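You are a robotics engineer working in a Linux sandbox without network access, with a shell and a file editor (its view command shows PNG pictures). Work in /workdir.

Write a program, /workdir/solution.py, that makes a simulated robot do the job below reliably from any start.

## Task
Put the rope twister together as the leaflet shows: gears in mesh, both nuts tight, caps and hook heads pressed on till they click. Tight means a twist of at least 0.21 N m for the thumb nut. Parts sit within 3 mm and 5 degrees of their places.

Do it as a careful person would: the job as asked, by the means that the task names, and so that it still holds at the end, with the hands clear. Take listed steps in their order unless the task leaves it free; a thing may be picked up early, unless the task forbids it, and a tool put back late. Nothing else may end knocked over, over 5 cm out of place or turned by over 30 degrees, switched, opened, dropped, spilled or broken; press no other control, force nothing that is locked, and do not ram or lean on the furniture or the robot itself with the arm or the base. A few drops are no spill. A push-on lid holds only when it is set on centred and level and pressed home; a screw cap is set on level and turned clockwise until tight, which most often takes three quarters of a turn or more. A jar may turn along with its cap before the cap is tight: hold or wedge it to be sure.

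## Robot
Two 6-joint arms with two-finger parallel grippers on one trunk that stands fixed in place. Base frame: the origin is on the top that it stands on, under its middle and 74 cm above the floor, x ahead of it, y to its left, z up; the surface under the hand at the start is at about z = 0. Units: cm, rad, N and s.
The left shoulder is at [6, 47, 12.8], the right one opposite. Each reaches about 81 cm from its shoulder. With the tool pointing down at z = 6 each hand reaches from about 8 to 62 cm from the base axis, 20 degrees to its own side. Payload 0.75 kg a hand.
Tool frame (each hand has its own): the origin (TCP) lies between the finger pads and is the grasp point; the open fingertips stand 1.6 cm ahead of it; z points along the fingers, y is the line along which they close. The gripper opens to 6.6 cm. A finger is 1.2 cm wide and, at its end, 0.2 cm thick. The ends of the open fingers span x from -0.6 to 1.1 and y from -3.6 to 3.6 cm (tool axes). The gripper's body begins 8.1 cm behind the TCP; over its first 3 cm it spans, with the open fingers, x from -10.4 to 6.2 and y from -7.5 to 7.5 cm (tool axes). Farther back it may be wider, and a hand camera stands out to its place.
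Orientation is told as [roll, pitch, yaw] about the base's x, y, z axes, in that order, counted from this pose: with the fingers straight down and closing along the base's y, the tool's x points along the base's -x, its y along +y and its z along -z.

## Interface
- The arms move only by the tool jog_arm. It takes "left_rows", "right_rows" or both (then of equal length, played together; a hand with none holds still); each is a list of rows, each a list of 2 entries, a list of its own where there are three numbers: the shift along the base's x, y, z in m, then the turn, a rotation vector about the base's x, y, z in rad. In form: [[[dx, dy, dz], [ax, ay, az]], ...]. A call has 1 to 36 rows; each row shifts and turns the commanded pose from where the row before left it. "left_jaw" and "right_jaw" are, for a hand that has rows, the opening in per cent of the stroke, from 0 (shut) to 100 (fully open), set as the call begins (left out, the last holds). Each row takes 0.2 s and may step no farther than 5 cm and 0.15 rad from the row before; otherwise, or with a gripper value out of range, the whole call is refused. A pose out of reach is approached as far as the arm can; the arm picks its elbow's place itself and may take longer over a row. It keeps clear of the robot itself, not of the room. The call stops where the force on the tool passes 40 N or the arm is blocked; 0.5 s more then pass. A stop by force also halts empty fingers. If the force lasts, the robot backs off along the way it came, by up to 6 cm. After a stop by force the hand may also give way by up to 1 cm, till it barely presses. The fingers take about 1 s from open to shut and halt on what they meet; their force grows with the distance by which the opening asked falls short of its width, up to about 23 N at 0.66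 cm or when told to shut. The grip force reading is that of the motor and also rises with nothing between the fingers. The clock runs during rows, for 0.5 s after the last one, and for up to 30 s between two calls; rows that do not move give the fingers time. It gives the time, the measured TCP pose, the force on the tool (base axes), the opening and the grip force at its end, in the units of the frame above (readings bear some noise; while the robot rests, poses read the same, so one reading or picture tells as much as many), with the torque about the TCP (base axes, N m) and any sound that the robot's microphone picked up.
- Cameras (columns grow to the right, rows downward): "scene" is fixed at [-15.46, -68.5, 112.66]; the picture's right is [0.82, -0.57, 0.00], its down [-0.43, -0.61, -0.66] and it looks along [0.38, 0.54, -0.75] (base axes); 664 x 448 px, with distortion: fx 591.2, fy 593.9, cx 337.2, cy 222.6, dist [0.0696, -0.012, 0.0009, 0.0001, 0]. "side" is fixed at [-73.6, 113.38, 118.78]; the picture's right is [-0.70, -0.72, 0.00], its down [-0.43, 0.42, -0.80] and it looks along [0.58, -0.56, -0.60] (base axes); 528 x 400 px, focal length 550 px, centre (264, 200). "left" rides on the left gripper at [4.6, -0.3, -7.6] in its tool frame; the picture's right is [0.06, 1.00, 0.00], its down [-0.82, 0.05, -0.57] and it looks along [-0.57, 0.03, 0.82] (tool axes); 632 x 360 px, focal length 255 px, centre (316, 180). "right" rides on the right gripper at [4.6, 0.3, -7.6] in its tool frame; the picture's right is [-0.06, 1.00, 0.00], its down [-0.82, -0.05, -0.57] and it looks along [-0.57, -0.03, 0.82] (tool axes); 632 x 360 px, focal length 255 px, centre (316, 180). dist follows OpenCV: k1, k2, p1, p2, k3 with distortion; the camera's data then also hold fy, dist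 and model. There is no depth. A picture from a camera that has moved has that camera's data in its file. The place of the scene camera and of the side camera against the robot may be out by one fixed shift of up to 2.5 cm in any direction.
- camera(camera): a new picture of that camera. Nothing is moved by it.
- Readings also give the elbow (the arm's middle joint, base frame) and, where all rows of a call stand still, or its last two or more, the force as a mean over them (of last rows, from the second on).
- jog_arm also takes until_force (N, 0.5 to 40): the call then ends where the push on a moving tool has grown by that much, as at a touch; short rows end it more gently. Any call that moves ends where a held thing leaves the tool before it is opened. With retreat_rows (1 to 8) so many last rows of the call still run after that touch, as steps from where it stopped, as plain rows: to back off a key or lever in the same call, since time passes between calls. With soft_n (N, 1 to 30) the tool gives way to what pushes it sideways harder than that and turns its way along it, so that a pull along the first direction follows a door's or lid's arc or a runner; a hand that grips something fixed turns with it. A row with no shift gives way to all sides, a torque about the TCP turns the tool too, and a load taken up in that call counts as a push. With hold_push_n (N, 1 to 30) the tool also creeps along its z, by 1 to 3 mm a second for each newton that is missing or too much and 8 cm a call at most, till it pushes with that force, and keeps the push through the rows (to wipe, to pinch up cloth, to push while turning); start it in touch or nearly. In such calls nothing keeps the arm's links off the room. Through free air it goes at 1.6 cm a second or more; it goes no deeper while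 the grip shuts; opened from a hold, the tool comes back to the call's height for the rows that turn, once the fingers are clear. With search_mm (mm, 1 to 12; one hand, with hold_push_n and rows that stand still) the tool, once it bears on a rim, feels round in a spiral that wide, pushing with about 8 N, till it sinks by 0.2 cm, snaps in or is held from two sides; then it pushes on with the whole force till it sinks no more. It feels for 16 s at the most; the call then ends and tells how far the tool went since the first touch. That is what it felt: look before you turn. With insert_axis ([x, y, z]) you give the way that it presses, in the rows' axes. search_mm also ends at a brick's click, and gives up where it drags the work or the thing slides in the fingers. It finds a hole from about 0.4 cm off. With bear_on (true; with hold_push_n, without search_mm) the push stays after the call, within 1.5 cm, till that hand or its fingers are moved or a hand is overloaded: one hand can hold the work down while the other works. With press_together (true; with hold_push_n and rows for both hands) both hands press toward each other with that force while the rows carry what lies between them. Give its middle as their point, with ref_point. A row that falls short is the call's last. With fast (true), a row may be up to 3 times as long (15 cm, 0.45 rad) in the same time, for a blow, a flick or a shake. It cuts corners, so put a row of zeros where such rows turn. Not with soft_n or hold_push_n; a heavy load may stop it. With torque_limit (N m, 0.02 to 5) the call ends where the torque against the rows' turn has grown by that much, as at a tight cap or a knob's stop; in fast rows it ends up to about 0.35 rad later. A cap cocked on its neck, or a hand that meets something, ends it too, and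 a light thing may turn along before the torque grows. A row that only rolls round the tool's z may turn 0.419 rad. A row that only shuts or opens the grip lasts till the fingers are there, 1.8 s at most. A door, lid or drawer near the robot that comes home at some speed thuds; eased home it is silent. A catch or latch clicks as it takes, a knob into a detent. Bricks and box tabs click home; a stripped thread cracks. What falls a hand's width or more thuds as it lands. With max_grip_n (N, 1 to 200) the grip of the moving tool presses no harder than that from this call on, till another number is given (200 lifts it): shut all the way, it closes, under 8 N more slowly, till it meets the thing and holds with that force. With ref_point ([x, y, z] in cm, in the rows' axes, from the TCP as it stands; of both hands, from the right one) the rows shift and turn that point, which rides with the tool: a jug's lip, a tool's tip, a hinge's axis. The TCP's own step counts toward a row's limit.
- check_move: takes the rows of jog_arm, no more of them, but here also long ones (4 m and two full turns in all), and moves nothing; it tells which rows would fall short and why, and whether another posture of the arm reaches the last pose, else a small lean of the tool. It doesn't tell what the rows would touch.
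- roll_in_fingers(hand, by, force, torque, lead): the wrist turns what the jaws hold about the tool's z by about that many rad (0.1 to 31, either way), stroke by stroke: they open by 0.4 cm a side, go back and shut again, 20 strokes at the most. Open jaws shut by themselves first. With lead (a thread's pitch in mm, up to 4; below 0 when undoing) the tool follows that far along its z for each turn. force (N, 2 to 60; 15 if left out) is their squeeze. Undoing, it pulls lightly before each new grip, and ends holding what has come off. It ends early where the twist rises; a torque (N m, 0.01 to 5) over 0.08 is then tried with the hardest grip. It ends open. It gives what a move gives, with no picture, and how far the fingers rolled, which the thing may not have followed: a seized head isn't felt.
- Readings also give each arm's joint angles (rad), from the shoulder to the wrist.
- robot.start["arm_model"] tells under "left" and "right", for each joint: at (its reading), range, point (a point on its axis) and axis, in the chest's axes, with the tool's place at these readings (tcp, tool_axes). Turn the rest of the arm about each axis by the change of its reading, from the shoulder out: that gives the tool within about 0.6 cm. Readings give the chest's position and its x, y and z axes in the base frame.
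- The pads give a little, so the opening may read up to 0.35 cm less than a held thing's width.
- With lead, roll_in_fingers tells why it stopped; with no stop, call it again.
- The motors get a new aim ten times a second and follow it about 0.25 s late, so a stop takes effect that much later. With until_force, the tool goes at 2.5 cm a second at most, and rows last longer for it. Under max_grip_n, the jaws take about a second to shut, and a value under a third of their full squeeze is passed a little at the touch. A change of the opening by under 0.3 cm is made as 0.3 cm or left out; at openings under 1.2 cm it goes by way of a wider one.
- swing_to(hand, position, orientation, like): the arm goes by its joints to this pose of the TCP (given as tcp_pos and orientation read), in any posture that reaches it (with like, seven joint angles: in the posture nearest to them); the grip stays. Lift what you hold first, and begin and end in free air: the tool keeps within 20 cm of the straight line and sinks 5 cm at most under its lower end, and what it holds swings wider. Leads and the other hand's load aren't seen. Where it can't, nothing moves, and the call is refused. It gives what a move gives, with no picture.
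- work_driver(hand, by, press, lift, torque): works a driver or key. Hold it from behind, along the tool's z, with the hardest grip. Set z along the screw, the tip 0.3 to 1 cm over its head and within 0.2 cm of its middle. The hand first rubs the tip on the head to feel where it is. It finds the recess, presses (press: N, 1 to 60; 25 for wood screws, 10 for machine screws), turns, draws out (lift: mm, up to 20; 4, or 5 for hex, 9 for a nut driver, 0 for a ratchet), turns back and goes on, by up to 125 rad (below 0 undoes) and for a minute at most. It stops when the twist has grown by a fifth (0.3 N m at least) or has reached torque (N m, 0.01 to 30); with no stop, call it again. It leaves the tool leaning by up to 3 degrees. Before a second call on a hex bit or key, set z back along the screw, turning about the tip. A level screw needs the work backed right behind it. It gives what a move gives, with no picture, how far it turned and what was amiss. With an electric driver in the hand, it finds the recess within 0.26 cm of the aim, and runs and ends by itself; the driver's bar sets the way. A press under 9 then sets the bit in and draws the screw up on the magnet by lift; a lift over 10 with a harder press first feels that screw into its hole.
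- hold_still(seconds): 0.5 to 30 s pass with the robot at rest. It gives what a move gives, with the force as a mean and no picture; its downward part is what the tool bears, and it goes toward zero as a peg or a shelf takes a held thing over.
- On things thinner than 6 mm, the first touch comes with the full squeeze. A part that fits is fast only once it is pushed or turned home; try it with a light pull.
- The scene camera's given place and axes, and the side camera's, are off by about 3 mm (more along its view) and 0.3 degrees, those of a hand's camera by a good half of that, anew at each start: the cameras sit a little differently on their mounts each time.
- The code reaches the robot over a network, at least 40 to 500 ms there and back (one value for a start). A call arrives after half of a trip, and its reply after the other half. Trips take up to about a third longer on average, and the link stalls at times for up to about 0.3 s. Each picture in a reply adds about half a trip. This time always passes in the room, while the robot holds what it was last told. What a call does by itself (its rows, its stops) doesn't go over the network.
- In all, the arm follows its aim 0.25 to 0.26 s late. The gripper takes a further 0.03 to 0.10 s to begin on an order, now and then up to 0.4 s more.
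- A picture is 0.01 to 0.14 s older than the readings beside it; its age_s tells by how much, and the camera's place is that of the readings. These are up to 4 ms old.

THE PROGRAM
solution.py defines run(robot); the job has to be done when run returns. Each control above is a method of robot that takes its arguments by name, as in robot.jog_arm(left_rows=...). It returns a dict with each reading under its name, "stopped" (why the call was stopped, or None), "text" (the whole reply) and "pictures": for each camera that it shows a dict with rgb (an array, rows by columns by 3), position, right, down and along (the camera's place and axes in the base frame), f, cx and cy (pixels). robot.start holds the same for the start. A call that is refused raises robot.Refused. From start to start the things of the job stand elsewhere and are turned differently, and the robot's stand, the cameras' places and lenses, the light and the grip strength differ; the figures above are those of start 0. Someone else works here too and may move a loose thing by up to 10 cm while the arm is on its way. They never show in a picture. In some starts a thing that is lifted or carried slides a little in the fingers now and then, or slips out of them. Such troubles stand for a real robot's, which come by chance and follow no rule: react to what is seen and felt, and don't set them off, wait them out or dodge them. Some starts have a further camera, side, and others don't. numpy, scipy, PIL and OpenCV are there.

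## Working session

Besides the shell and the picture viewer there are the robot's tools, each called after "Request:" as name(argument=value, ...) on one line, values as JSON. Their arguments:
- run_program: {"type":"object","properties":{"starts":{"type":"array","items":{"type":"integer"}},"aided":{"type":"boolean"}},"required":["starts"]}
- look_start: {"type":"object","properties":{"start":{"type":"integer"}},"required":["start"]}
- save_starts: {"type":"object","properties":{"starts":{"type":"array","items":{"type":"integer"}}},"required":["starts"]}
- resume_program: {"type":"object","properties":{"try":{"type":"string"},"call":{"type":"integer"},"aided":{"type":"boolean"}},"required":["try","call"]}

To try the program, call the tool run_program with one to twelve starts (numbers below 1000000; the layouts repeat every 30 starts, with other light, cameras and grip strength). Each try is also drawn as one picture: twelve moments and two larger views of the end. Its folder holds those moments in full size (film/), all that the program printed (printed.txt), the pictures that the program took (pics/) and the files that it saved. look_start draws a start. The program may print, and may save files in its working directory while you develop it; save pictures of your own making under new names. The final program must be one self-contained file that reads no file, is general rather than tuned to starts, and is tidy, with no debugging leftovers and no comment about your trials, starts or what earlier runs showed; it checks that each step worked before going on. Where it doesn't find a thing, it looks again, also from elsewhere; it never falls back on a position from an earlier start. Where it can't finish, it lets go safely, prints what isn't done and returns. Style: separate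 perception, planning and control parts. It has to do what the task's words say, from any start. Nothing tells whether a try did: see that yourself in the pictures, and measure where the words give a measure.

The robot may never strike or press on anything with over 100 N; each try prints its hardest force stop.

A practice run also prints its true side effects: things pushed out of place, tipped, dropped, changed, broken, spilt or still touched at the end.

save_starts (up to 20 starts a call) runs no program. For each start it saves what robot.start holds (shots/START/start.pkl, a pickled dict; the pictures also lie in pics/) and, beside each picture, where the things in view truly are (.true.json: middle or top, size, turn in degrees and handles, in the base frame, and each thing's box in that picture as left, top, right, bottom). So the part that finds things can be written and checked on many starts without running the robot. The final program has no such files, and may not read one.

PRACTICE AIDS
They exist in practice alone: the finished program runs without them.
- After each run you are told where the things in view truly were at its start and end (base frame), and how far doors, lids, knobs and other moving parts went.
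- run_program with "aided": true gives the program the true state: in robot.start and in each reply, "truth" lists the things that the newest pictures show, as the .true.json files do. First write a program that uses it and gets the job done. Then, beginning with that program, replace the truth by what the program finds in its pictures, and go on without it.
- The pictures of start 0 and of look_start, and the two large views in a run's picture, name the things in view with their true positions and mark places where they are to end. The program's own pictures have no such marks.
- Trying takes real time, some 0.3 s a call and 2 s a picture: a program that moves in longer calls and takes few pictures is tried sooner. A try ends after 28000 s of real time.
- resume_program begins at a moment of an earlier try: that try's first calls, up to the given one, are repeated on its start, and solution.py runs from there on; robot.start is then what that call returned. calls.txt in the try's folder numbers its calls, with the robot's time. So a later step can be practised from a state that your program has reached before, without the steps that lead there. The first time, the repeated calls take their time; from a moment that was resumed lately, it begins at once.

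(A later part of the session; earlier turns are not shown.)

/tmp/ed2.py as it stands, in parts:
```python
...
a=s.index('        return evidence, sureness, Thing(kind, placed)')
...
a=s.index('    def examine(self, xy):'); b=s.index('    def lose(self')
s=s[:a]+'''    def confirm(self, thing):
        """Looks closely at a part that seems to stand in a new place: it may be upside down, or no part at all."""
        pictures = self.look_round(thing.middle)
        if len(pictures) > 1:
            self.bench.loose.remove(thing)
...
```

Request:
run_program(starts=[350,351,352,353,354,355,356,357,358,359])

```text
start 350: the program ran to its end; ended at 1500 s after 824 calls; force stops 0; side effects: none; picture: runs/055_start350/film.png
truly, at the start (base frame, cm): centre gear middle [30.6, 31.5, 1.7], turned 55.0 degrees; crank gear middle [13.7, 11.8, 3.2], turned -178.0 degrees; horseshoe plate middle [47.4, 44.7, 0.5], turned -32.0 degrees; small gear middle [31.3, -21.6, 2.0], turned 50.0 degrees; small gear middle [48.2, -18.3, 2.0], turned -105.0 degrees; small gear middle [46.6, 2.0, 2.0], turned -120.0 degrees; plate spacer middle [20.3, 6.4, 0.7], turned -179.0 degrees; plate spacer middle [23.6, 12.9, 0.7], turned 147.0 degrees; hook head middle [43.7, 14.5, 2.1], turned 21.0 degrees; hook head middle [47.0, 32.3, 2.1], turned -43.0 degrees; hook head middle [32.1, -4.8, 2.1], turned -171.0 degrees; thumb nut middle [27.6, -3.2, 0.9], turned 114.0 degrees; axle cap middle [42.3, -9.3, 0.8], turned 51.0 degrees; thumb nut middle [57.6, -19.9, 0.9], turned -23.0 degrees; axle cap middle [47.6, 8.1, 0.8], turned -169.0 degrees; rope twister leaflet middle [61.6, 11.8, 13.3], turned -90.0 degrees
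truly, at the end (base frame, cm): centre gear middle [34.5, 14.7, 3.5], turned 18.0 degrees; crank gear middle [34.2, 7.7, 5.0], turned -134.0 degrees; horseshoe plate middle [34.5, 15.6, 3.6], turned -90.0 degrees; small gear middle [39.0, 12.1, 3.8], turned 71.0 degrees; small gear middle [34.5, 19.9, 3.8], turned -92.0 degrees; small gear middle [30.0, 12.1, 3.8], turned 174.0 degrees; plate spacer middle [38.9, 17.3, 2.4], turned 104.0 degrees; plate spacer middle [29.9, 17.4, 2.4], turned 132.0 degrees; hook head middle [30.0, 12.1, 6.6], turned -57.0 degrees; hook head middle [39.0, 12.1, 6.6], turned -101.0 degrees; hook head middle [34.5, 19.9, 6.6], turned 68.0 degrees; thumb nut middle [39.0, 17.3, 5.0], turned -110.0 degrees; axle cap middle [34.5, 7.9, 6.1], turned 58.0 degrees; thumb nut middle [30.0, 17.3, 5.0], turned 91.0 degrees; axle cap middle [34.5, 14.7, 6.1], turned -79.0 degrees; guide bridge middle [31.5, -30.8, 1.1], turned -90.0 degrees

start 351: the program ran to its end; ended at 1420 s after 806 calls; force stops 0; side effects: none; picture: runs/055_start351/film.png
truly, at the start (base frame, cm): centre gear middle [6.9, 25.5, 1.7], turned 85.0 degrees; crank gear middle [53.7, -16.4, 3.2], turned -176.0 degrees; horseshoe plate middle [43.3, 33.6, 0.5], turned -88.0 degrees; small gear middle [17.6, -22.4, 2.0], turned -134.0 degrees; small gear middle [30.1, -7.1, 2.0], turned -3.0 degrees; small gear middle [14.8, 11.5, 2.0], turned 149.0 degrees; plate spacer middle [22.1, 49.2, 0.7], turned -80.0 degrees; plate spacer middle [33.3, 31.5, 0.7], turned 71.0 degrees; hook head middle [43.8, 19.9, 2.1], turned -4.0 degrees; hook head middle [32.2, 43.0, 2.1], turned 165.0 degrees; hook head middle [20.3, 2.6, 2.1], turned 164.0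 degrees; thumb nut middle [35.3, -11.4, 0.9], turned 176.0 degrees; axle cap middle [29.6, -14.0, 0.8], turned -152.0 degrees; thumb nut middle [37.5, -6.5, 0.9], turned 107.0 degrees; axle cap middle [29.5, 29.1, 0.8], turned 103.0 degrees; dowel blank middle [47.0, -52.7, 2.8], turned -90.0 degrees
truly, at the end (base frame, cm): centre gear middle [34.5, 14.8, 3.5], turned 167.0 degrees; crank gear middle [34.6, 7.6, 5.0], turned -77.0 degrees; horseshoe plate middle [34.4, 15.7, 3.6], turned -90.0 degrees; small gear middle [30.0, 12.2, 3.8], turned -78.0 degrees; small gear middle [34.5, 20.0, 3.8], turned 32.0 degrees; small gear middle [39.0, 12.1, 3.8], turned 172.0 degrees; plate spacer middle [39.1, 17.3, 2.4], turned 115.0 degrees; plate spacer middle [29.9, 17.4, 2.4], turned 55.0 degrees; hook head middle [30.0, 12.2, 6.6], turned 55.0 degrees; hook head middle [34.5, 20.0, 6.6], turned 155.0 degrees; hook head middle [39.0, 12.2, 6.6], turned 144.0 degrees; thumb nut middle [39.0, 17.3, 5.0], turned -49.0 degrees; axle cap middle [34.5, 7.9, 6.1], turned -137.0 degrees; thumb nut middle [30.0, 17.4, 5.0], turned -53.0 degrees; axle cap middle [34.5, 14.7, 6.1], turned 103.0 degrees; guide bridge middle [31.5, -30.8, 1.1], turned -90.0 degrees

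start 352: the program ran to its end; ended at 1585 s after 795 calls; force stops 0; side effects: none; picture: runs/055_start352/film.png
truly, at the start (base frame, cm): centre gear middle [17.2, 28.3, 1.7], turned -124.0 degrees; crank gear middle [12.3, 6.0, 3.2], turned -51.0 degrees; horseshoe plate middle [42.0, 38.7, 0.5], turned -148.0 degrees; small gear middle [34.6, -3.8, 2.0], turned -87.0 degrees; small gear middle [40.7, -11.0, 2.0], turned -97.0 degrees; small gear middle [47.4, 0.3, 2.0], turned -145.0 degrees; plate spacer middle [23.7, 13.3, 0.7], turned -3.0 degrees; plate spacer middle [28.8, 32.0, 0.7], turned 4.0 degrees; hook head middle [30.0, 44.7, 2.1], turned 1.0 degrees; hook head middle [19.5, -7.6, 2.1], turned -49.0 degrees; hook head middle [24.3, 1.9, 2.1], turned -134.0 degrees; thumb nut middle [24.8, -21.8, 0.9], turned -65.0 degrees; axle cap middle [47.3, -12.2, 0.8], turned 148.0 degrees; thumb nut middle [36.8, -21.2, 0.9], turned -153.0 degrees; axle cap middle [42.8, -19.1, 0.8], turned -113.0 degrees; rope twister leaflet middle [61.7, 12.8, 13.3], turned -90.0 degrees
truly, at the end (base frame, cm): centre gear middle [34.5, 14.8, 3.5], turned -111.0 degrees; crank gear middle [34.4, 7.6, 5.0], turned -101.0 degrees; horseshoe plate middle [34.4, 15.7, 3.6], turned -90.0 degrees; small gear middle [39.0, 12.2, 3.8], turned -54.0 degrees; small gear middle [34.5, 19.9, 3.8], turned -15.0 degrees; small gear middle [29.9, 12.2, 3.8], turned -168.0 degrees; plate spacer middle [30.0, 17.3, 2.4], turned -22.0 degrees; plate spacer middle [38.9, 17.4, 2.4], turned -101.0 degrees; hook head middle [39.0, 12.1, 6.6], turned -46.0 degrees; hook head middle [29.8, 12.2, 6.6], turned 89.0 degrees; hook head middle [34.5, 19.9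, 6.6], turned -68.0 degrees; thumb nut middle [39.0, 17.4, 5.0], turned 65.0 degrees; axle cap middle [34.5, 8.0, 6.1], turned 163.0 degrees; thumb nut middle [30.0, 17.4, 5.0], turned 51.0 degrees; axle cap middle [34.5, 14.7, 6.1], turned -36.0 degrees; guide bridge middle [31.5, -30.8, 1.1], turned -90.0 degrees

start 353: the program ran to its end; ended at 2055 s after 1010 calls; force stops 0; side effects: none; picture: runs/055_start353/film.png
truly, at the start (base frame, cm): centre gear middle [18.6, 27.8, 1.7], turned 50.0 degrees; crank gear middle [21.0, -3.2, 3.2], turned -14.0 degrees; horseshoe plate middle [39.4, 33.7, 0.5], turned 178.0 degrees; small gear middle [48.6, -17.6, 2.0], turned 38.0 degrees; small gear middle [38.5, -18.7, 2.0], turned 82.0 degrees; small gear middle [35.6, -10.6, 2.0], turned 160.0 degrees; plate spacer middle [20.7, 38.0, 0.7], turned 121.0 degrees; plate spacer middle [28.8, 31.7, 0.7], turned 37.0 degrees; hook head middle [55.3, -4.9, 2.1], turned 124.0 degrees; hook head middle [30.6, -2.2, 2.1], turned 115.0 degrees; hook head middle [24.9, 10.8, 2.1], turned -81.0 degrees; thumb nut middle [18.5, 9.3, 0.9], turned 55.0 degrees; axle cap middle [17.7, 15.5, 0.8], turned 94.0 degrees; thumb nut middle [45.2, -0.3, 0.9], turned -87.0 degrees; axle cap middle [43.2, -9.2, 0.8], turned 10.0 degrees; rope twister leaflet middle [58.8, 20.7, 13.3], turned -88.0 degrees
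truly, at the end (base frame, cm): centre gear middle [34.5, 14.8, 3.5], turned 10.0 degrees; crank gear middle [34.5, 7.6, 5.0], turned -79.0 degrees; horseshoe plate middle [34.5, 15.7, 3.6], turned -90.0 degrees; small gear middle [30.0, 12.1, 3.8], turned 96.0 degrees; small gear middle [34.5, 20.0, 3.8], turned -159.0 degrees; small gear middle [39.0, 12.2, 3.8], turned -147.0 degrees; hook head middle [29.9, 12.2, 6.6], turned -123.0 degrees; hook head middle [39.0, 12.2, 6.6], turned -55.0 degrees; hook head middle [34.4, 20.0, 6.6], turned 68.0 degrees; thumb nut middle [39.0, 17.3, 5.0], turned -147.0 degrees; axle cap middle [34.5, 14.8, 6.1], turned 79.0 degrees; thumb nut middle [30.0, 17.3, 5.0], turned 46.0 degrees; axle cap middle [34.5, 8.0, 6.1], turned 28.0 degrees; guide bridge middle [31.5, -30.8, 1.1], turned -90.0 degrees; grooved backer middle [44.5, -31.0, 1.5], turned -90.0 degrees; dowel blank middle [47.0, -52.7, 2.8], turned -90.0 degrees

start 354: the program ran to its end; ended at 1315 s after 795 calls; force stops 0; side effects: none; picture: runs/055_start354/film.png
truly, at the start (base frame, cm): centre gear middle [16.9, 12.3, 1.7], turned -94.0 degrees; crank gear middle [21.6, -6.2, 3.2], turned 115.0 degrees; horseshoe plate middle [41.0, 35.7, 0.5], turned -56.0 degrees; small gear middle [34.8, -2.5, 2.0], turned 110.0 degrees; small gear middle [49.4, -17.0, 2.0], turned -142.0 degrees; small gear middle [42.4, -10.0, 2.0], turned 26.0 degrees; plate spacer middle [13.5, 33.4, 0.7], turned -154.0 degrees; plate spacer middle [17.0, 37.6, 0.7], turned -128.0 degrees; hook head middle [47.3, 13.5, 2.1], turned 84.0 degrees; hook head middle [24.9, 27.6, 2.1], turned -168.0 degrees; hook head middle [23.0, 19.7, 2.1],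 turned -149.0 degrees; thumb nut middle [8.1, 5.0, 0.9], turned 154.0 degrees; axle cap middle [41.5, -3.2, 0.8], turned -72.0 degrees; thumb nut middle [35.0, -17.9, 0.9], turned 169.0 degrees; axle cap middle [22.3, 1.9, 0.8], turned -175.0 degrees; rope twister leaflet middle [61.7, 10.9, 13.3], turned -90.0 degrees
truly, at the end (base frame, cm): centre gear middle [34.5, 14.8, 3.5], turned -116.0 degrees; crank gear middle [34.5, 7.6, 5.0], turned -96.0 degrees; horseshoe plate middle [34.5, 15.7, 3.6], turned -90.0 degrees; small gear middle [39.0, 12.2, 3.8], turned -82.0 degrees; small gear middle [30.0, 12.1, 3.8], turned -20.0 degrees; small gear middle [34.5, 20.0, 3.8], turned 119.0 degrees; plate spacer middle [39.0, 17.3, 2.4], turned 116.0 degrees; plate spacer middle [30.0, 17.4, 2.4], turned -144.0 degrees; hook head middle [30.0, 12.2, 6.6], turned 135.0 degrees; hook head middle [39.0, 12.2, 6.6], turned -162.0 degrees; hook head middle [34.5, 20.0, 6.6], turned -109.0 degrees; thumb nut middle [30.0, 17.4, 5.0], turned -171.0 degrees; axle cap middle [34.5, 8.0, 6.1], turned -58.0 degrees; thumb nut middle [39.0, 17.4, 5.0], turned -86.0 degrees; axle cap middle [34.5, 14.8, 6.1], turned -160.0 degrees; guide bridge middle [31.5, -30.7, 1.1], turned -90.0 degrees

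start 355: the program ran to its end; ended at 1424 s after 807 calls; force stops 0; side effects: none; picture: runs/055_start355/film.png
truly, at the start (base frame, cm): centre gear middle [20.5, 21.6, 1.7], turned -77.0 degrees; crank gear middle [18.1, 5.4, 3.2], turned -48.0 degrees; horseshoe plate middle [41.7, 33.9, 0.5], turned -82.0 degrees; small gear middle [23.1, -7.8, 2.0], turned -24.0 degrees; small gear middle [55.7, -15.5, 2.0], turned -121.0 degrees; small gear middle [37.1, -15.2, 2.0], turned -1.0 degrees; plate spacer middle [37.4, 44.0, 0.7], turned -84.0 degrees; plate spacer middle [20.3, 32.0, 0.7], turned -145.0 degrees; hook head middle [27.5, 37.0, 2.1], turned -92.0 degrees; hook head middle [29.7, 30.8, 2.1], turned 41.0 degrees; hook head middle [29.9, 42.6, 2.1], turned 130.0 degrees; thumb nut middle [27.6, -13.8, 0.9], turned 27.0 degrees; axle cap middle [31.5, -7.2, 0.8], turned -45.0 degrees; thumb nut middle [46.7, 7.0, 0.9], turned -15.0 degrees; axle cap middle [46.3, 0.5, 0.8], turned -125.0 degrees; dowel blank middle [47.0, -52.7, 2.8], turned -90.0 degrees
truly, at the end (base frame, cm): centre gear middle [34.5, 14.7, 3.5], turned -65.0 degrees; crank gear middle [34.5, 7.6, 5.0], turned -83.0 degrees; horseshoe plate middle [34.5, 15.6, 3.6], turned -90.0 degrees; small gear middle [39.0, 12.1, 3.8], turned 166.0 degrees; small gear middle [30.0, 12.1, 3.8], turned -99.0 degrees; small gear middle [34.5, 19.9, 3.8], turned 63.0 degrees; plate spacer middle [30.0, 17.3, 2.4], turned -114.0 degrees; plate spacer middle [39.0, 17.3, 2.4], turned 95.0 degrees; hook head middle [30.0, 12.1, 6.6], turned -159.0 degrees; hook head middle [39.0, 12.1, 6.6], turned -15.0 degrees; hook head middle [34.5, 20.0, 6.6], turned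 122.0 degrees; thumb nut middle [30.0, 17.4, 5.0], turned -153.0 degrees; axle cap middle [34.5, 14.7, 6.1], turned -15.0 degrees; thumb nut middle [39.0, 17.4, 5.0], turned 177.0 degrees; axle cap middle [34.5, 8.0, 6.1], turned -23.0 degrees; guide bridge middle [31.5, -30.8, 1.1], turned -90.0 degrees

start 356: the program ran to its end; ended at 2181 s after 1034 calls; force stops 0; side effects: none; picture: runs/055_start356/film.png
truly, at the start (base frame, cm): centre gear middle [10.7, 22.3, 1.7], turned -116.0 degrees; crank gear middle [22.6, -7.0, 3.2], turned 96.0 degrees; horseshoe plate middle [47.4, 44.6, 0.5], turned -91.0 degrees; small gear middle [24.7, 12.5, 2.0], turned -158.0 degrees; small gear middle [48.1, -12.9, 2.0], turned -144.0 degrees; small gear middle [17.0, 6.8, 2.0], turned 5.0 degrees; plate spacer middle [16.5, 36.8, 0.7], turned -33.0 degrees; plate spacer middle [35.8, 28.0, 0.7], turned -123.0 degrees; hook head middle [26.0, 31.9, 2.1], turned 15.0 degrees; hook head middle [45.6, 5.4, 2.1], turned -51.0 degrees; hook head middle [33.9, 38.8, 2.1], turned -158.0 degrees; thumb nut middle [30.5, -20.0, 0.9], turned 169.0 degrees; axle cap middle [39.1, -4.7, 0.8], turned 156.0 degrees; thumb nut middle [38.3, -14.5, 0.9], turned -26.0 degrees; axle cap middle [34.1, 1.2, 0.8], turned -3.0 degrees; dowel blank middle [47.0, -52.7, 2.8], turned -90.0 degrees
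truly, at the end (base frame, cm): centre gear middle [34.5, 14.7, 3.5], turned -84.0 degrees; crank gear middle [34.7, 7.6, 5.0], turned -59.0 degrees; horseshoe plate middle [34.5, 15.6, 3.6], turned -90.0 degrees; small gear middle [34.5, 19.9, 3.8], turned -178.0 degrees; small gear middle [30.0, 12.1, 3.8], turned -96.0 degrees; small gear middle [39.0, 12.1, 3.8], turned 67.0 degrees; plate spacer middle [30.0, 17.3, 2.4], turned -18.0 degrees; plate spacer middle [39.0, 17.4, 2.4], turned 117.0 degrees; hook head middle [34.5, 19.9, 6.6], turned 10.0 degrees; hook head middle [30.0, 12.2, 6.6], turned 32.0 degrees; hook head middle [39.0, 12.2, 6.6], turned -159.0 degrees; thumb nut middle [39.0, 17.4, 5.0], turned -16.0 degrees; axle cap middle [34.5, 14.7, 6.1], turned -146.0 degrees; thumb nut middle [30.0, 17.4, 5.0], turned 164.0 degrees; axle cap middle [34.5, 7.9, 6.1], turned -4.0 degrees; guide bridge middle [31.5, -30.8, 1.1], turned -90.0 degrees

start 357: the program ran to its end; ended at 1517 s after 853 calls; force stops 0; side effects: none; picture: runs/055_start357/film.png
truly, at the start (base frame, cm): centre gear middle [9.6, 31.1, 1.7], turned -4.0 degrees; crank gear middle [36.3, -6.9, 3.2], turned 155.0 degrees; horseshoe plate middle [42.6, 33.4, 0.5], turned 175.0 degrees; small gear middle [50.7, -8.5, 2.0], turned -24.0 degrees; small gear middle [45.2, -16.1, 2.0], turned 97.0 degrees; small gear middle [30.1, -21.8, 2.0], turned 106.0 degrees; plate spacer middle [25.3, 32.0, 0.7], turned -61.0 degrees; plate spacer middle [29.1, 38.2, 0.7], turned 101.0 degrees; hook head middle [32.9, 30.4, 2.1], turned -150.0 degrees; hook head middle [20.4, 44.1, 2.1], turned -74.0 degrees; hook head middle [41.1, -22.0, 2.1], turned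 -104.0 degrees; thumb nut middle [19.1, 3.2, 0.9], turned -159.0 degrees; axle cap middle [45.3, -6.3, 0.8], turned 177.0 degrees; thumb nut middle [50.2, -21.8, 0.9], turned -107.0 degrees; axle cap middle [16.9, -1.7, 0.8], turned 168.0 degrees; dowel blank middle [47.0, -52.7, 2.8], turned -90.0 degrees
truly, at the end (base frame, cm): centre gear middle [34.5, 14.7, 3.5], turned 68.0 degrees; crank gear middle [34.6, 7.6, 5.0], turned -78.0 degrees; horseshoe plate middle [34.4, 15.7, 3.6], turned -90.0 degrees; small gear middle [29.9, 12.2, 3.8], turned 7.0 degrees; small gear middle [34.5, 20.0, 3.8], turned 166.0 degrees; small gear middle [39.0, 12.2, 3.8], turned 130.0 degrees; plate spacer middle [30.0, 17.3, 2.4], turned -60.0 degrees; plate spacer middle [39.0, 17.3, 2.4], turned 146.0 degrees; hook head middle [39.0, 12.2, 6.6], turned 179.0 degrees; hook head middle [34.5, 19.9, 6.6], turned -69.0 degrees; hook head middle [29.8, 12.2, 6.6], turned -92.0 degrees; thumb nut middle [39.0, 17.4, 5.0], turned -11.0 degrees; axle cap middle [34.5, 8.0, 6.1], turned 177.0 degrees; thumb nut middle [30.0, 17.4, 5.0], turned -165.0 degrees; axle cap middle [34.5, 14.8, 6.1], turned 122.0 degrees; guide bridge middle [31.5, -30.8, 1.1], turned -90.0 degrees

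start 358: the program ran to its end; ended at 1458 s after 771 calls; force stops 0; side effects: none; picture: runs/055_start358/film.png
truly, at the start (base frame, cm): centre gear middle [18.1, 10.1, 1.7], turned -48.0 degrees; crank gear middle [26.9, -20.0, 3.2], turned -3.0 degrees; horseshoe plate middle [38.1, 46.4, 0.5], turned -117.0 degrees; small gear middle [36.6, -18.0, 2.0], turned -161.0 degrees; small gear middle [29.0, -3.6, 2.0], turned -149.0 degrees; small gear middle [20.3, -3.8, 2.0], turned 93.0 degrees; plate spacer middle [28.6, 28.7, 0.7], turned 167.0 degrees; plate spacer middle [44.1, 27.7, 0.7], turned 178.0 degrees; hook head middle [46.8, 16.1, 2.1], turned -96.0 degrees; hook head middle [15.6, 19.3, 2.1], turned -177.0 degrees; hook head middle [44.1, 35.3, 2.1], turned 104.0 degrees; thumb nut middle [38.3, -10.1, 0.9], turned 75.0 degrees; axle cap middle [47.4, -22.2, 0.8], turned 14.0 degrees; thumb nut middle [43.6, -3.6, 0.9], turned 157.0 degrees; axle cap middle [29.8, -11.3, 0.8], turned -145.0 degrees; rope twister leaflet middle [60.2, 12.6, 13.3], turned -91.0 degrees
truly, at the end (base frame, cm): centre gear middle [34.5, 14.8, 3.5], turned -17.0 degrees; crank gear middle [34.6, 7.6, 5.0], turned -72.0 degrees; horseshoe plate middle [34.4, 15.7, 3.6], turned -91.0 degrees; small gear middle [30.0, 12.2, 3.8], turned -117.0 degrees; small gear middle [34.5, 19.9, 3.8], turned -8.0 degrees; small gear middle [39.0, 12.1, 3.8], turned 99.0 degrees; plate spacer middle [39.0, 17.3, 2.4], turned 62.0 degrees; plate spacer middle [30.0, 17.3, 2.4], turned -167.0 degrees; hook head middle [29.9, 12.1, 6.6], turned 100.0 degrees; hook head middle [39.0, 12.2, 6.6], turned 156.0 degrees; hook head middle [34.5, 19.9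, 6.6], turned 111.0 degrees; thumb nut middle [39.0, 17.4, 5.0], turned -111.0 degrees; axle cap middle [34.5, 7.9, 6.1], turned 30.0 degrees; thumb nut middle [30.0, 17.4, 5.0], turned -56.0 degrees; axle cap middle [34.5, 14.8, 6.1], turned -115.0 degrees; guide bridge middle [31.5, -30.8, 1.1], turned -90.0 degrees

start 359: the program ran to its end; ended at 1345 s after 809 calls; force stops 0; side effects: none; picture: runs/055_start359/film.png
truly, at the start (base frame, cm): centre gear middle [12.5, 20.9, 1.7], turned -84.0 degrees; crank gear middle [18.8, -3.7, 3.2], turned 6.0 degrees; horseshoe plate middle [39.3, 44.0, 0.5], turned 16.0 degrees; small gear middle [56.0, -15.7, 2.0], turned 81.0 degrees; small gear middle [21.5, 17.9, 2.0], turned -159.0 degrees; small gear middle [37.8, -11.7, 2.0], turned -22.0 degrees; plate spacer middle [22.0, 45.8, 0.7], turned -122.0 degrees; plate spacer middle [33.4, 30.9, 0.7], turned 41.0 degrees; hook head middle [31.1, -5.4, 2.1], turned -61.0 degrees; hook head middle [22.8, 26.6, 2.1], turned 39.0 degrees; hook head middle [29.8, -12.0, 2.1], turned -135.0 degrees; thumb nut middle [14.8, -17.6, 0.9], turned -2.0 degrees; axle cap middle [42.1, 33.2, 0.8], turned -83.0 degrees; thumb nut middle [43.6, -12.1, 0.9], turned -14.0 degrees; axle cap middle [24.0, -10.5, 0.8], turned 72.0 degrees; dowel blank middle [47.0, -52.7, 2.8], turned -90.0 degrees
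truly, at the end (base frame, cm): centre gear middle [34.5, 14.8, 3.5], turned -70.0 degrees; crank gear middle [34.4, 7.6, 5.0], turned -102.0 degrees; horseshoe plate middle [34.5, 15.7, 3.6], turned -90.0 degrees; small gear middle [30.0, 12.1, 3.8], turned 140.0 degrees; small gear middle [39.0, 12.1, 3.8], turned -148.0 degrees; small gear middle [34.5, 19.9, 3.8], turned 19.0 degrees; hook head middle [34.5, 20.0, 6.6], turned -35.0 degrees; hook head middle [39.0, 12.1, 6.6], turned -12.0 degrees; hook head middle [30.0, 12.1, 6.6], turned -1.0 degrees; thumb nut middle [39.0, 17.3, 5.0], turned 124.0 degrees; axle cap middle [34.5, 14.7, 6.1], turned -128.0 degrees; thumb nut middle [30.0, 17.3, 5.0], turned 92.0 degrees; axle cap middle [34.5, 7.9, 6.1], turned 72.0 degrees; guide bridge middle [31.5, -30.8, 1.1], turned -90.0 degrees; grooved backer middle [44.5, -31.0, 1.5], turned -90.0 degrees; dowel blank middle [47.0, -52.7, 2.8], turned -90.0 degrees
```

```bash
cd /workdir && for d in runs/055_start*; do echo "$d printed=$(wc -c < $d/printed.txt)"; done; ls runs/055_start353; ls tools; sed -n 1,40p tools/before.py; head -30 runs/055_start353/calls.txt
```

```text
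runs/055_start350 printed=0
runs/055_start351 printed=0
runs/055_start352 printed=0
runs/055_start353 printed=0
runs/055_start354 printed=0
runs/055_start355 printed=0
runs/055_start356 printed=0
runs/055_start357 printed=0
runs/055_start358 printed=0
runs/055_start359 printed=0
calls.txt
film
film.png
pics
printed.txt
solution.py
__pycache__
astray.py
ba_plate.py
before.py
build.py
busy.py
calib.py
core.py
cover.py
data.py
dbg.py
det0.py
det1.py
det2.py
det3.py
dev.py
drops.py
ed.py
ev.py
exp.py
fingers.py
foll.py
harness.py
ident.py
ident2.py
ident3.py
kin.py
last.sh
mont.py
nuts.py
plan0.py
prof.py
rec.sh
refit.py
regr.py
resc.py
scenes.py
shapefit.py
st.sh
stock.py
sub.py
tones.py
tracing.py
truth.py
v.py
vp.py
wire1.py
wirefit.py
import sys,glob,cv2,numpy as np
rows=[]
for a in sys.argv[1:]:
    run,n=a.split(':'); n=int(n)
    fs=sorted((int(f.split('/')[-1].split('_')[0]),f) for f in glob.glob('/workdir/runs/%s/pics/*.png'%run))
    row=[]
    for k,f in [x for x in fs if x[0]<n][-8:-5]:
        im=cv2.resize(cv2.imread(f)[:280,120:512],None,fx=.62,fy=.62,interpolation=cv2.INTER_AREA); cv2.putText(im,'%s %s'%(run[-3:],f.split('/')[-1][:-4]),(5,15),0,.5,(0,0,255),1); row.append(im)
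    rows.append(np.hstack(row))
cv2.imwrite('/tmp/v.png',np.vstack(rows))
1 3.1 s jog_arm
2 5.8 s jog_arm
3 7.3 s jog_arm
4 7.5 s camera
5 9.7 s jog_arm
6 9.9 s camera
7 11.5 s jog_arm
8 11.7 s camera
9 17.1 s jog_arm
10 17.4 s camera
11 22.4 s jog_arm
12 22.6 s camera
13 25.6 s jog_arm
14 25.8 s camera
15 29.0 s jog_arm
16 29.2 s camera
17 31.5 s jog_arm
18 31.7 s camera
19 34.2 s jog_arm
20 34.4 s camera
21 37.0 s jog_arm
22 37.2 s camera
23 39.6 s jog_arm
24 39.8 s camera
25 42.2 s jog_arm
26 42.5 s camera
27 45.1 s jog_arm
28 45.4 s camera
29 51.3 s jog_arm
30 53.8 s jog_arm
```

View /workdir/runs/055_start353/film.png

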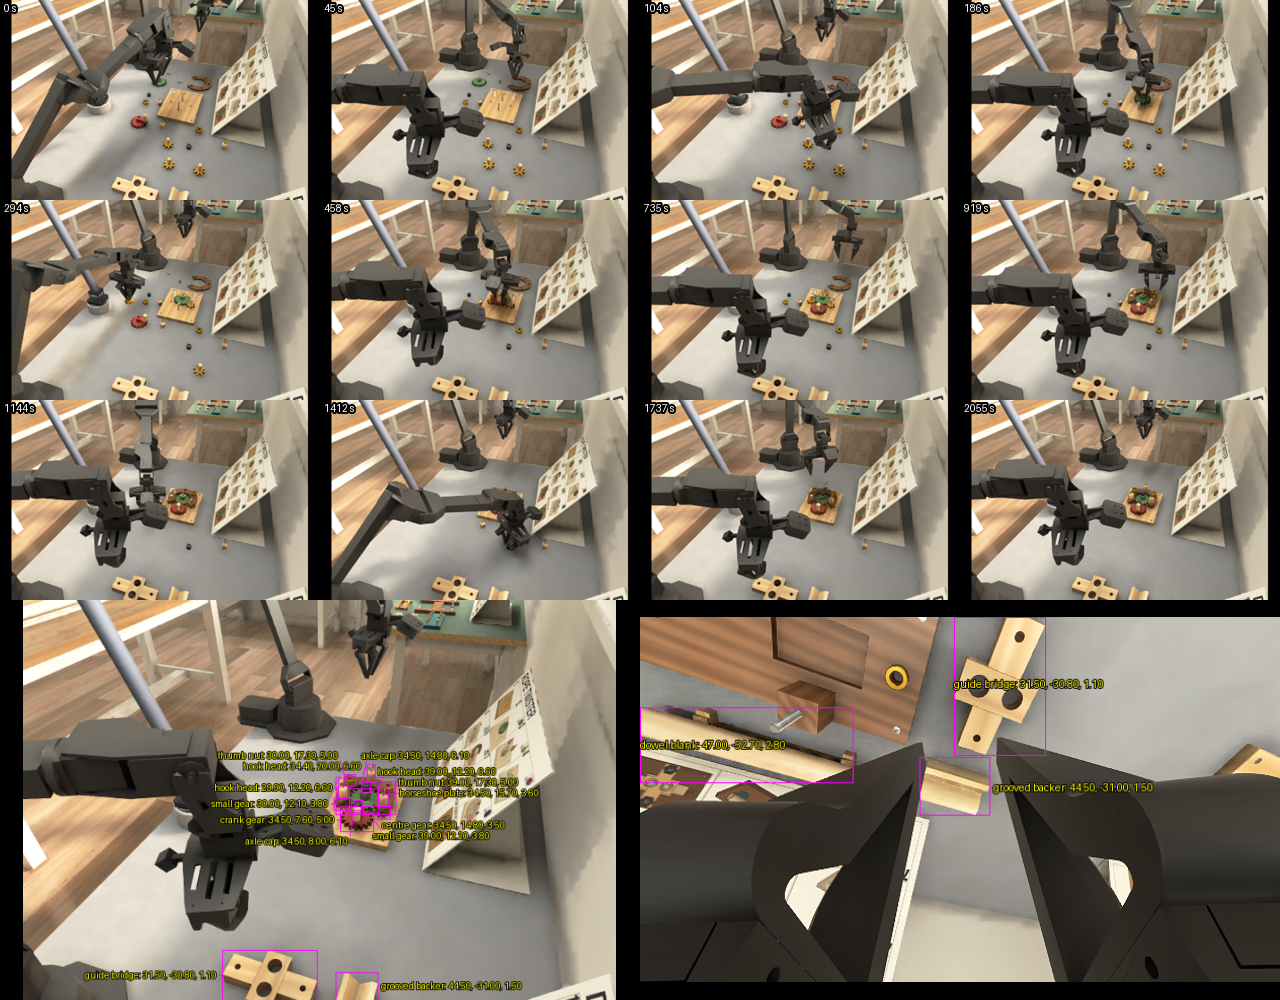

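```bash
cd /workdir && cat > /tmp/mesh55.py <<'E'
import numpy as np
R={350:((34.5,14.7,18),(34.2,7.7,-134),[(39.0,12.1,71),(34.5,19.9,-92),(30.0,12.1,174)]),
351:((34.5,14.8,167),(34.6,7.6,-77),[(30.0,12.2,-78),(34.5,20,32),(39,12.1,172)]),
352:((34.5,14.8,-111),(34.4,7.6,-101),[(39,12.2,-54),(34.5,19.9,-15),(29.9,12.2,-168)]),
353:((34.5,14.8,10),(34.5,7.6,-79),[(30,12.1,96),(34.5,20,-159),(39,12.2,-147)]),
354:((34.5,14.8,-116),(34.5,7.6,-96),[(39,12.2,-82),(30,12.1,-20),(34.5,20,119)]),
355:((34.5,14.7,-65),(34.5,7.6,-83),[(39,12.1,166),(30,12.1,-99),(34.5,19.9,63)]),
356:((34.5,14.7,-84),(34.7,7.6,-59),[(34.5,19.9,-178),(30,12.1,-96),(39,12.1,67)]),
357:((34.5,14.7,68),(34.6,7.6,-78),[(29.9,12.2,7),(34.5,20,166),(39,12.2,130)]),
358:((34.5,14.8,-17),(34.6,7.6,-72),[(30,12.2,-117),(34.5,19.9,-8),(39,12.1,99)]),
359:((34.5,14.8,-70),(34.4,7.6,-102),[(30,12.1,140),(39,12.1,-148),(34.5,19.9,19)])}
for s,(c,k,sm) in R.items():
    out=[]
    for (x,y,t),n in [(k,16)]+[(g,8) for g in sm]:
        p=np.degrees(np.arctan2(y-c[1],x-c[0])); p=round((p+90)/60)*60-90
        out.append(round((18*(p-c[2])+n*(p+180-t))%360))
    print(s,out)
E
python3 /tmp/mesh55.py
cat > /tmp/bursts.py <<'E'
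import sys,glob,os
for d in sorted(glob.glob('/workdir/runs/05[345]_start*')):
    L=[l.split() for l in open(d+'/calls.txt')]
    L=[(int(a[0]),float(a[1]),a[3]) for a in L if len(a)>=4 and a[0].isdigit()]
    pics=sorted((int(os.path.basename(f).split('_')[0]),os.path.basename(f).split('_')[1][:-4]) for f in glob.glob(d+'/pics/*.png'))
    fixed=[n for n,c in pics if c in('scene','side') and n>0]
    gaps=[(b[0],round(b[1]-a[1])) for a,b in zip(L,L[1:]) if b[1]-a[1]>24]
    print(os.path.basename(d),len(L),'fixed',fixed[:14],'gaps',gaps[:10])
E
python3 /tmp/bursts.py
```

```text
350 [200, 128, 232, 144]
351 [206, 198, 158, 238]
352 [194, 210, 138, 162]
353 [184, 192, 192, 216]
354 [204, 164, 148, 236]
355 [158, 142, 222, 126]
356 [116, 236, 180, 196]
357 [204, 220, 148, 196]
358 [198, 222, 190, 174]
359 [192, 200, 224, 208]
053_start325 982 fixed [] gaps [(245, 36), (289, 36), (461, 36), (505, 34)]
053_start330 1018 fixed [] gaps []
053_start331 688 fixed [] gaps []
053_start332 845 fixed [] gaps []
053_start333 765 fixed [] gaps []
053_start334 884 fixed [] gaps []
053_start335 780 fixed [] gaps []
053_start336 747 fixed [] gaps []
053_start337 818 fixed [] gaps []
053_start338 864 fixed [] gaps []
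053_start339 797 fixed [] gaps []
053_start340 838 fixed [] gaps []
054_start341 856 fixed [] gaps []
054_start342 800 fixed [] gaps []
054_start343 767 fixed [] gaps []
054_start344 825 fixed [] gaps [(235, 36), (277, 36)]
054_start345 896 fixed [] gaps []
054_start346 763 fixed [] gaps []
054_start347 844 fixed [] gaps []
054_start348 862 fixed [] gaps []
054_start349 731 fixed [] gaps []
055_start350 824 fixed [] gaps []
055_start351 806 fixed [] gaps []
055_start352 795 fixed [] gaps []
055_start353 1010 fixed [] gaps [(347, 36), (391, 34)]
055_start354 795 fixed [] gaps []
055_start355 807 fixed [] gaps []
055_start356 1034 fixed [] gaps [(323, 36), (368, 34), (409, 36), (453, 34)]
055_start357 853 fixed [] gaps []
055_start358 771 fixed [] gaps []
055_start359 809 fixed [] gaps []
```

```bash
cd /workdir && cat > /tmp/strip.py <<'E'
import sys,glob,cv2,numpy as np,os
run,a,b=sys.argv[1],int(sys.argv[2]),int(sys.argv[3])
fs=sorted((int(os.path.basename(f).split('_')[0]),f) for f in glob.glob('/workdir/runs/%s/pics/*.png'%run))
fs=[x for x in fs if a<=x[0]<=b]
step=max(1,int(np.ceil(len(fs)/24)))
fs=fs[::step]
ims=[]
for k,f in fs:
    im=cv2.resize(cv2.imread(f)[:300,100:532],None,fx=.55,fy=.55,interpolation=cv2.INTER_AREA)
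    cv2.putText(im,os.path.basename(f)[:-4],(5,15),0,.5,(0,0,255),1); ims.append(im)
while len(ims)%6: ims.append(np.zeros_like(ims[0]))
cv2.imwrite(sys.argv[4],np.vstack([np.hstack(ims[i:i+6]) for i in range(0,len(ims),6)]))
print(len(fs),step)
E
ls runs/055_start353/pics | sort -n | sed -n 130,200p | tr '\n' ' '; echo; python3 /tmp/strip.py 055_start353 285 350 /tmp/a.png; python3 /tmp/strip.py 055_start356 262 325 /tmp/b.png
```

```text
172_left.png 174_left.json 174_left.png 177_left.json 177_left.png 183_left.json 183_left.png 187_right.json 187_right.png 189_right.json 189_right.png 192_right.json 192_right.png 194_right.json 194_right.png 196_right.json 196_right.png 199_right.json 199_right.png 208_left.json 208_left.png 210_left.json 210_left.png 213_left.json 213_left.png 215_left.json 215_left.png 217_left.json 217_left.png 220_left.json 220_left.png 222_left.json 222_left.png 224_left.json 224_left.png 226_left.json 226_left.png 233_left.json 233_left.png 236_right.json 236_right.png 238_right.json 238_right.png 241_right.json 241_right.png 243_right.json 243_right.png 246_right.json 246_right.png 248_right.json 248_right.png 257_left.json 257_left.png 259_left.json 259_left.png 262_left.json 262_left.png 264_left.json 264_left.png 266_left.json 266_left.png 268_left.json 268_left.png 270_left.json 270_left.png 273_left.json 273_left.png 275_left.json 275_left.png 277_left.json 277_left.png 
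13 2
23 1
```

View /tmp/a.png

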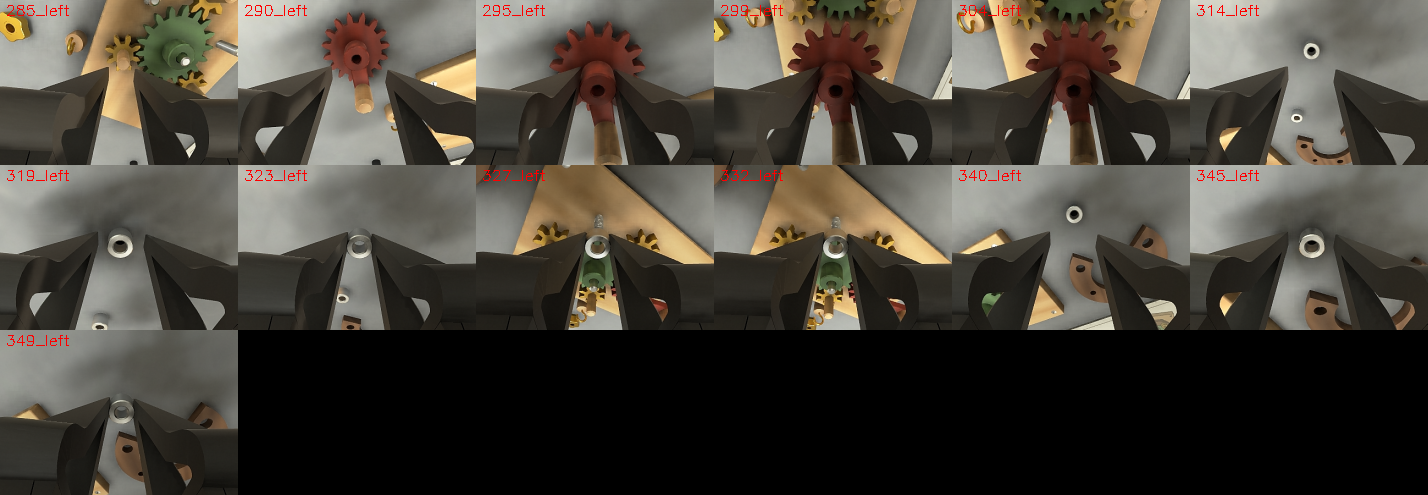

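View /tmp/b.png

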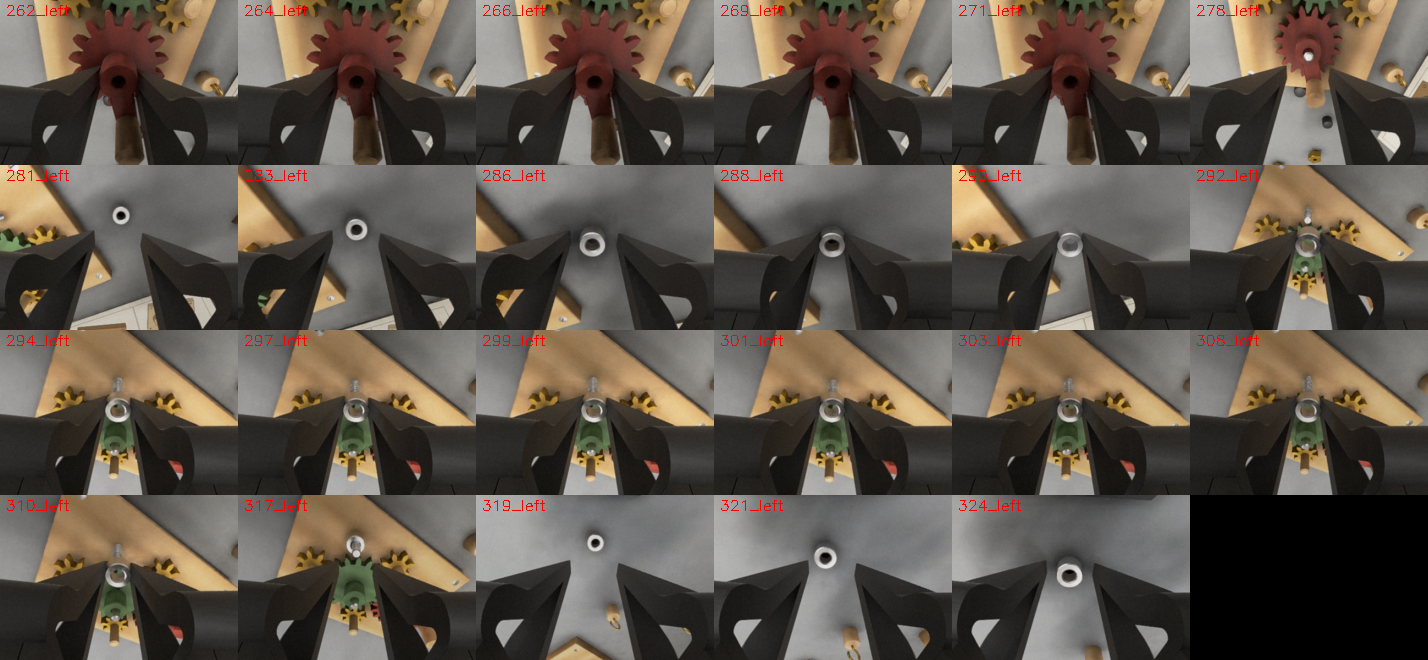

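```bash
cd /workdir && sed -n 338,396p runs/055_start353/calls.txt | tr '\n' ';'; echo; ls runs/055_start353/pics/*.png | xargs -n1 basename | sort -n | awk -F_ '$1>=335 && $1<=480' | tr '\n' ' '; echo; ls runs/055_start353/pics/*.png | xargs -n1 basename | sort -n | tail -2; tail -2 runs/055_start353/calls.txt; grep -c camera runs/055_start353/calls.txt; ls runs/055_start353/pics/*.png | wc -l; cat runs/055_start353/pics/345_left.json | head -c 600
```

```text
338 593.7 s camera;339 599.0 s jog_arm;340 599.2 s camera;341 606.7 s jog_arm;342 606.9 s camera;343 612.1 s jog_arm;344 612.3 s camera;345 618.8 s jog_arm;346 619.0 s camera;347 655.3 s jog_arm;348 659.1 s jog_arm;349 659.3 s camera;350 661.8 s jog_arm;351 662.0 s camera;352 664.0 s jog_arm;353 664.1 s camera;354 666.4 s jog_arm;355 666.5 s camera;356 672.2 s jog_arm;357 672.3 s camera;358 674.3 s jog_arm;359 674.5 s camera;360 676.9 s jog_arm;361 677.1 s camera;362 679.9 s jog_arm;363 682.4 s jog_arm;364 682.5 s camera;365 688.4 s jog_arm;366 688.6 s camera;367 691.0 s jog_arm;368 691.2 s camera;369 693.4 s jog_arm;370 693.6 s camera;371 697.3 s jog_arm;372 697.5 s camera;373 699.8 s jog_arm;374 700.0 s camera;375 705.9 s jog_arm;376 706.0 s camera;377 709.2 s jog_arm;378 709.4 s camera;379 712.0 s jog_arm;380 712.2 s camera;381 721.5 s jog_arm;382 721.7 s camera;383 727.0 s jog_arm;384 727.2 s camera;385 734.6 s jog_arm;386 734.8 s camera;387 740.0 s jog_arm;388 740.2 s camera;389 746.6 s jog_arm;390 746.8 s camera;391 781.2 s jog_arm;392 781.4 s camera;393 786.7 s jog_arm;394 786.9 s camera;395 794.5 s jog_arm;396 794.7 s camera;
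338_left.png 340_left.png 342_left.png 345_left.png 347_left.png 349_left.png 352_left.png 354_left.png 356_left.png 358_left.png 364_left.png 366_left.png 368_left.png 372_left.png 374_left.png 376_left.png 382_left.png 384_left.png 387_left.png 389_left.png 391_left.png 395_right.png 397_right.png 399_right.png 401_right.png 403_right.png 405_right.png 407_right.png 410_left.png 412_left.png 415_left.png 417_left.png 419_left.png 421_left.png 423_left.png 425_left.png 427_left.png 429_left.png 431_left.png 434_left.png 436_left.png 438_left.png 441_left.png 443_left.png 445_left.png 447_left.png 449_left.png 451_left.png 453_left.png 457_left.png 459_left.png 461_left.png 463_left.png 465_left.png 467_left.png 469_left.png 471_left.png 477_left.png 480_left.png 
1058_left.png
1072_left.png
1009 2050.6 s jog_arm
1010 2055.1 s jog_arm
340
344
{"position": [25.01, 33.81, 9.54], "right": [0.4781, 0.8779, 0.0251], "down": [0.7163, -0.4064, 0.5672], "along": [0.5082, -0.2532, -0.8232], "f": 255.0, "cx": 316.0, "cy": 180.0, "age_s": 0.125}
```

```bash
cd /workdir && cat > /tmp/strip2.py <<'E'
import sys,glob,cv2,numpy as np,os
def load(run):
    fs=sorted((int(os.path.basename(f).split('_')[0]),f) for f in glob.glob('/workdir/runs/%s/pics/*.png'%run))
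    fs=[f for n,f in fs if n>0]
    cams=[int(l.split()[0]) for l in open('/workdir/runs/%s/calls.txt'%run) if l.split()[-1]=='camera']
    return list(zip(cams,fs))
rows=[]
for a in sys.argv[2:]:
    run,lo,hi=a.split(':'); lo,hi=int(lo),int(hi)
    fs=[x for x in load(run) if lo<=x[0]<=hi]
    if len(fs)>14: fs=[fs[i] for i in np.linspace(0,len(fs)-1,14).round().astype(int)]
    ims=[]
    for k,f in fs:
        im=cv2.resize(cv2.imread(f)[:280,120:512],None,fx=.52,fy=.52,interpolation=cv2.INTER_AREA)
        cv2.putText(im,'%s c%d %s'%(run[-3:],k,f.split('_')[-1][0]),(5,15),0,.5,(0,0,255),1); ims.append(im)
    while len(ims)%7: ims.append(np.zeros_like(ims[0]))
    rows+= [np.hstack(ims[i:i+7]) for i in range(0,len(ims),7)]
cv2.imwrite(sys.argv[1],np.vstack(rows))
E
python3 /tmp/strip2.py /tmp/a.png 055_start353:300:336 055_start356:278:312 053_start325:200:234 054_start344:190:224
```

```text
(no output)
```

View /tmp/a.png

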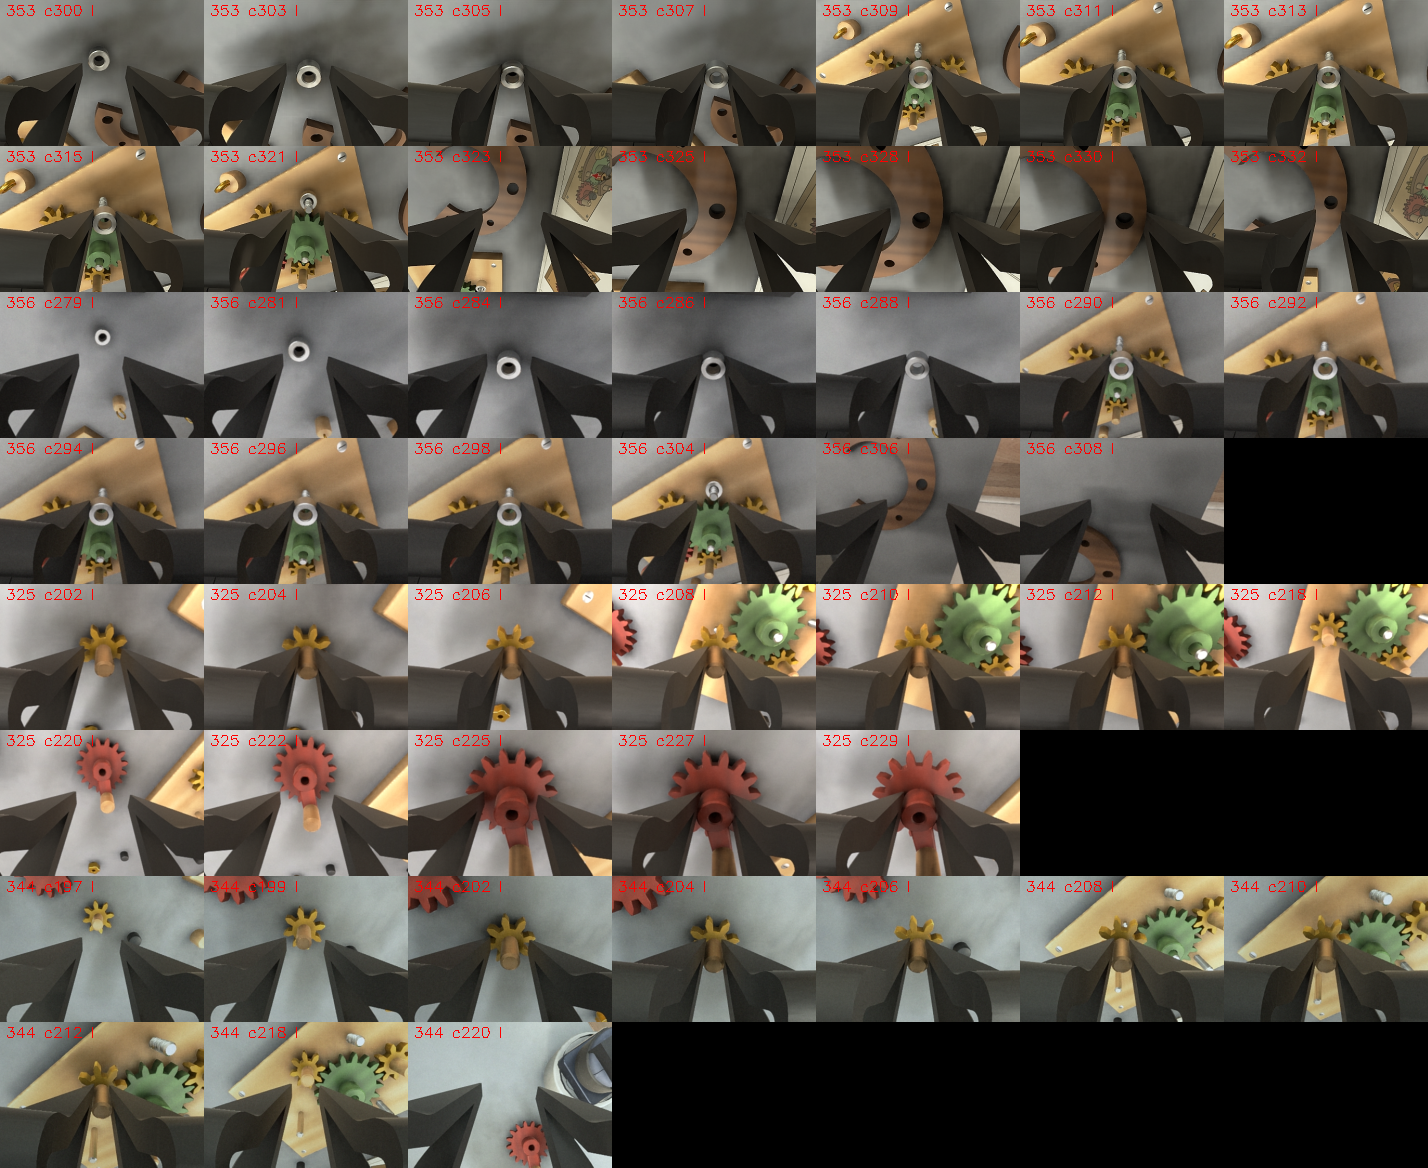

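```bash
cd /workdir && python3 /tmp/strip2.py /tmp/a.png 053_start325:226:262 055_start356:308:400 055_start356:400:500 055_start353:334:480
```

```text
(no output)
```

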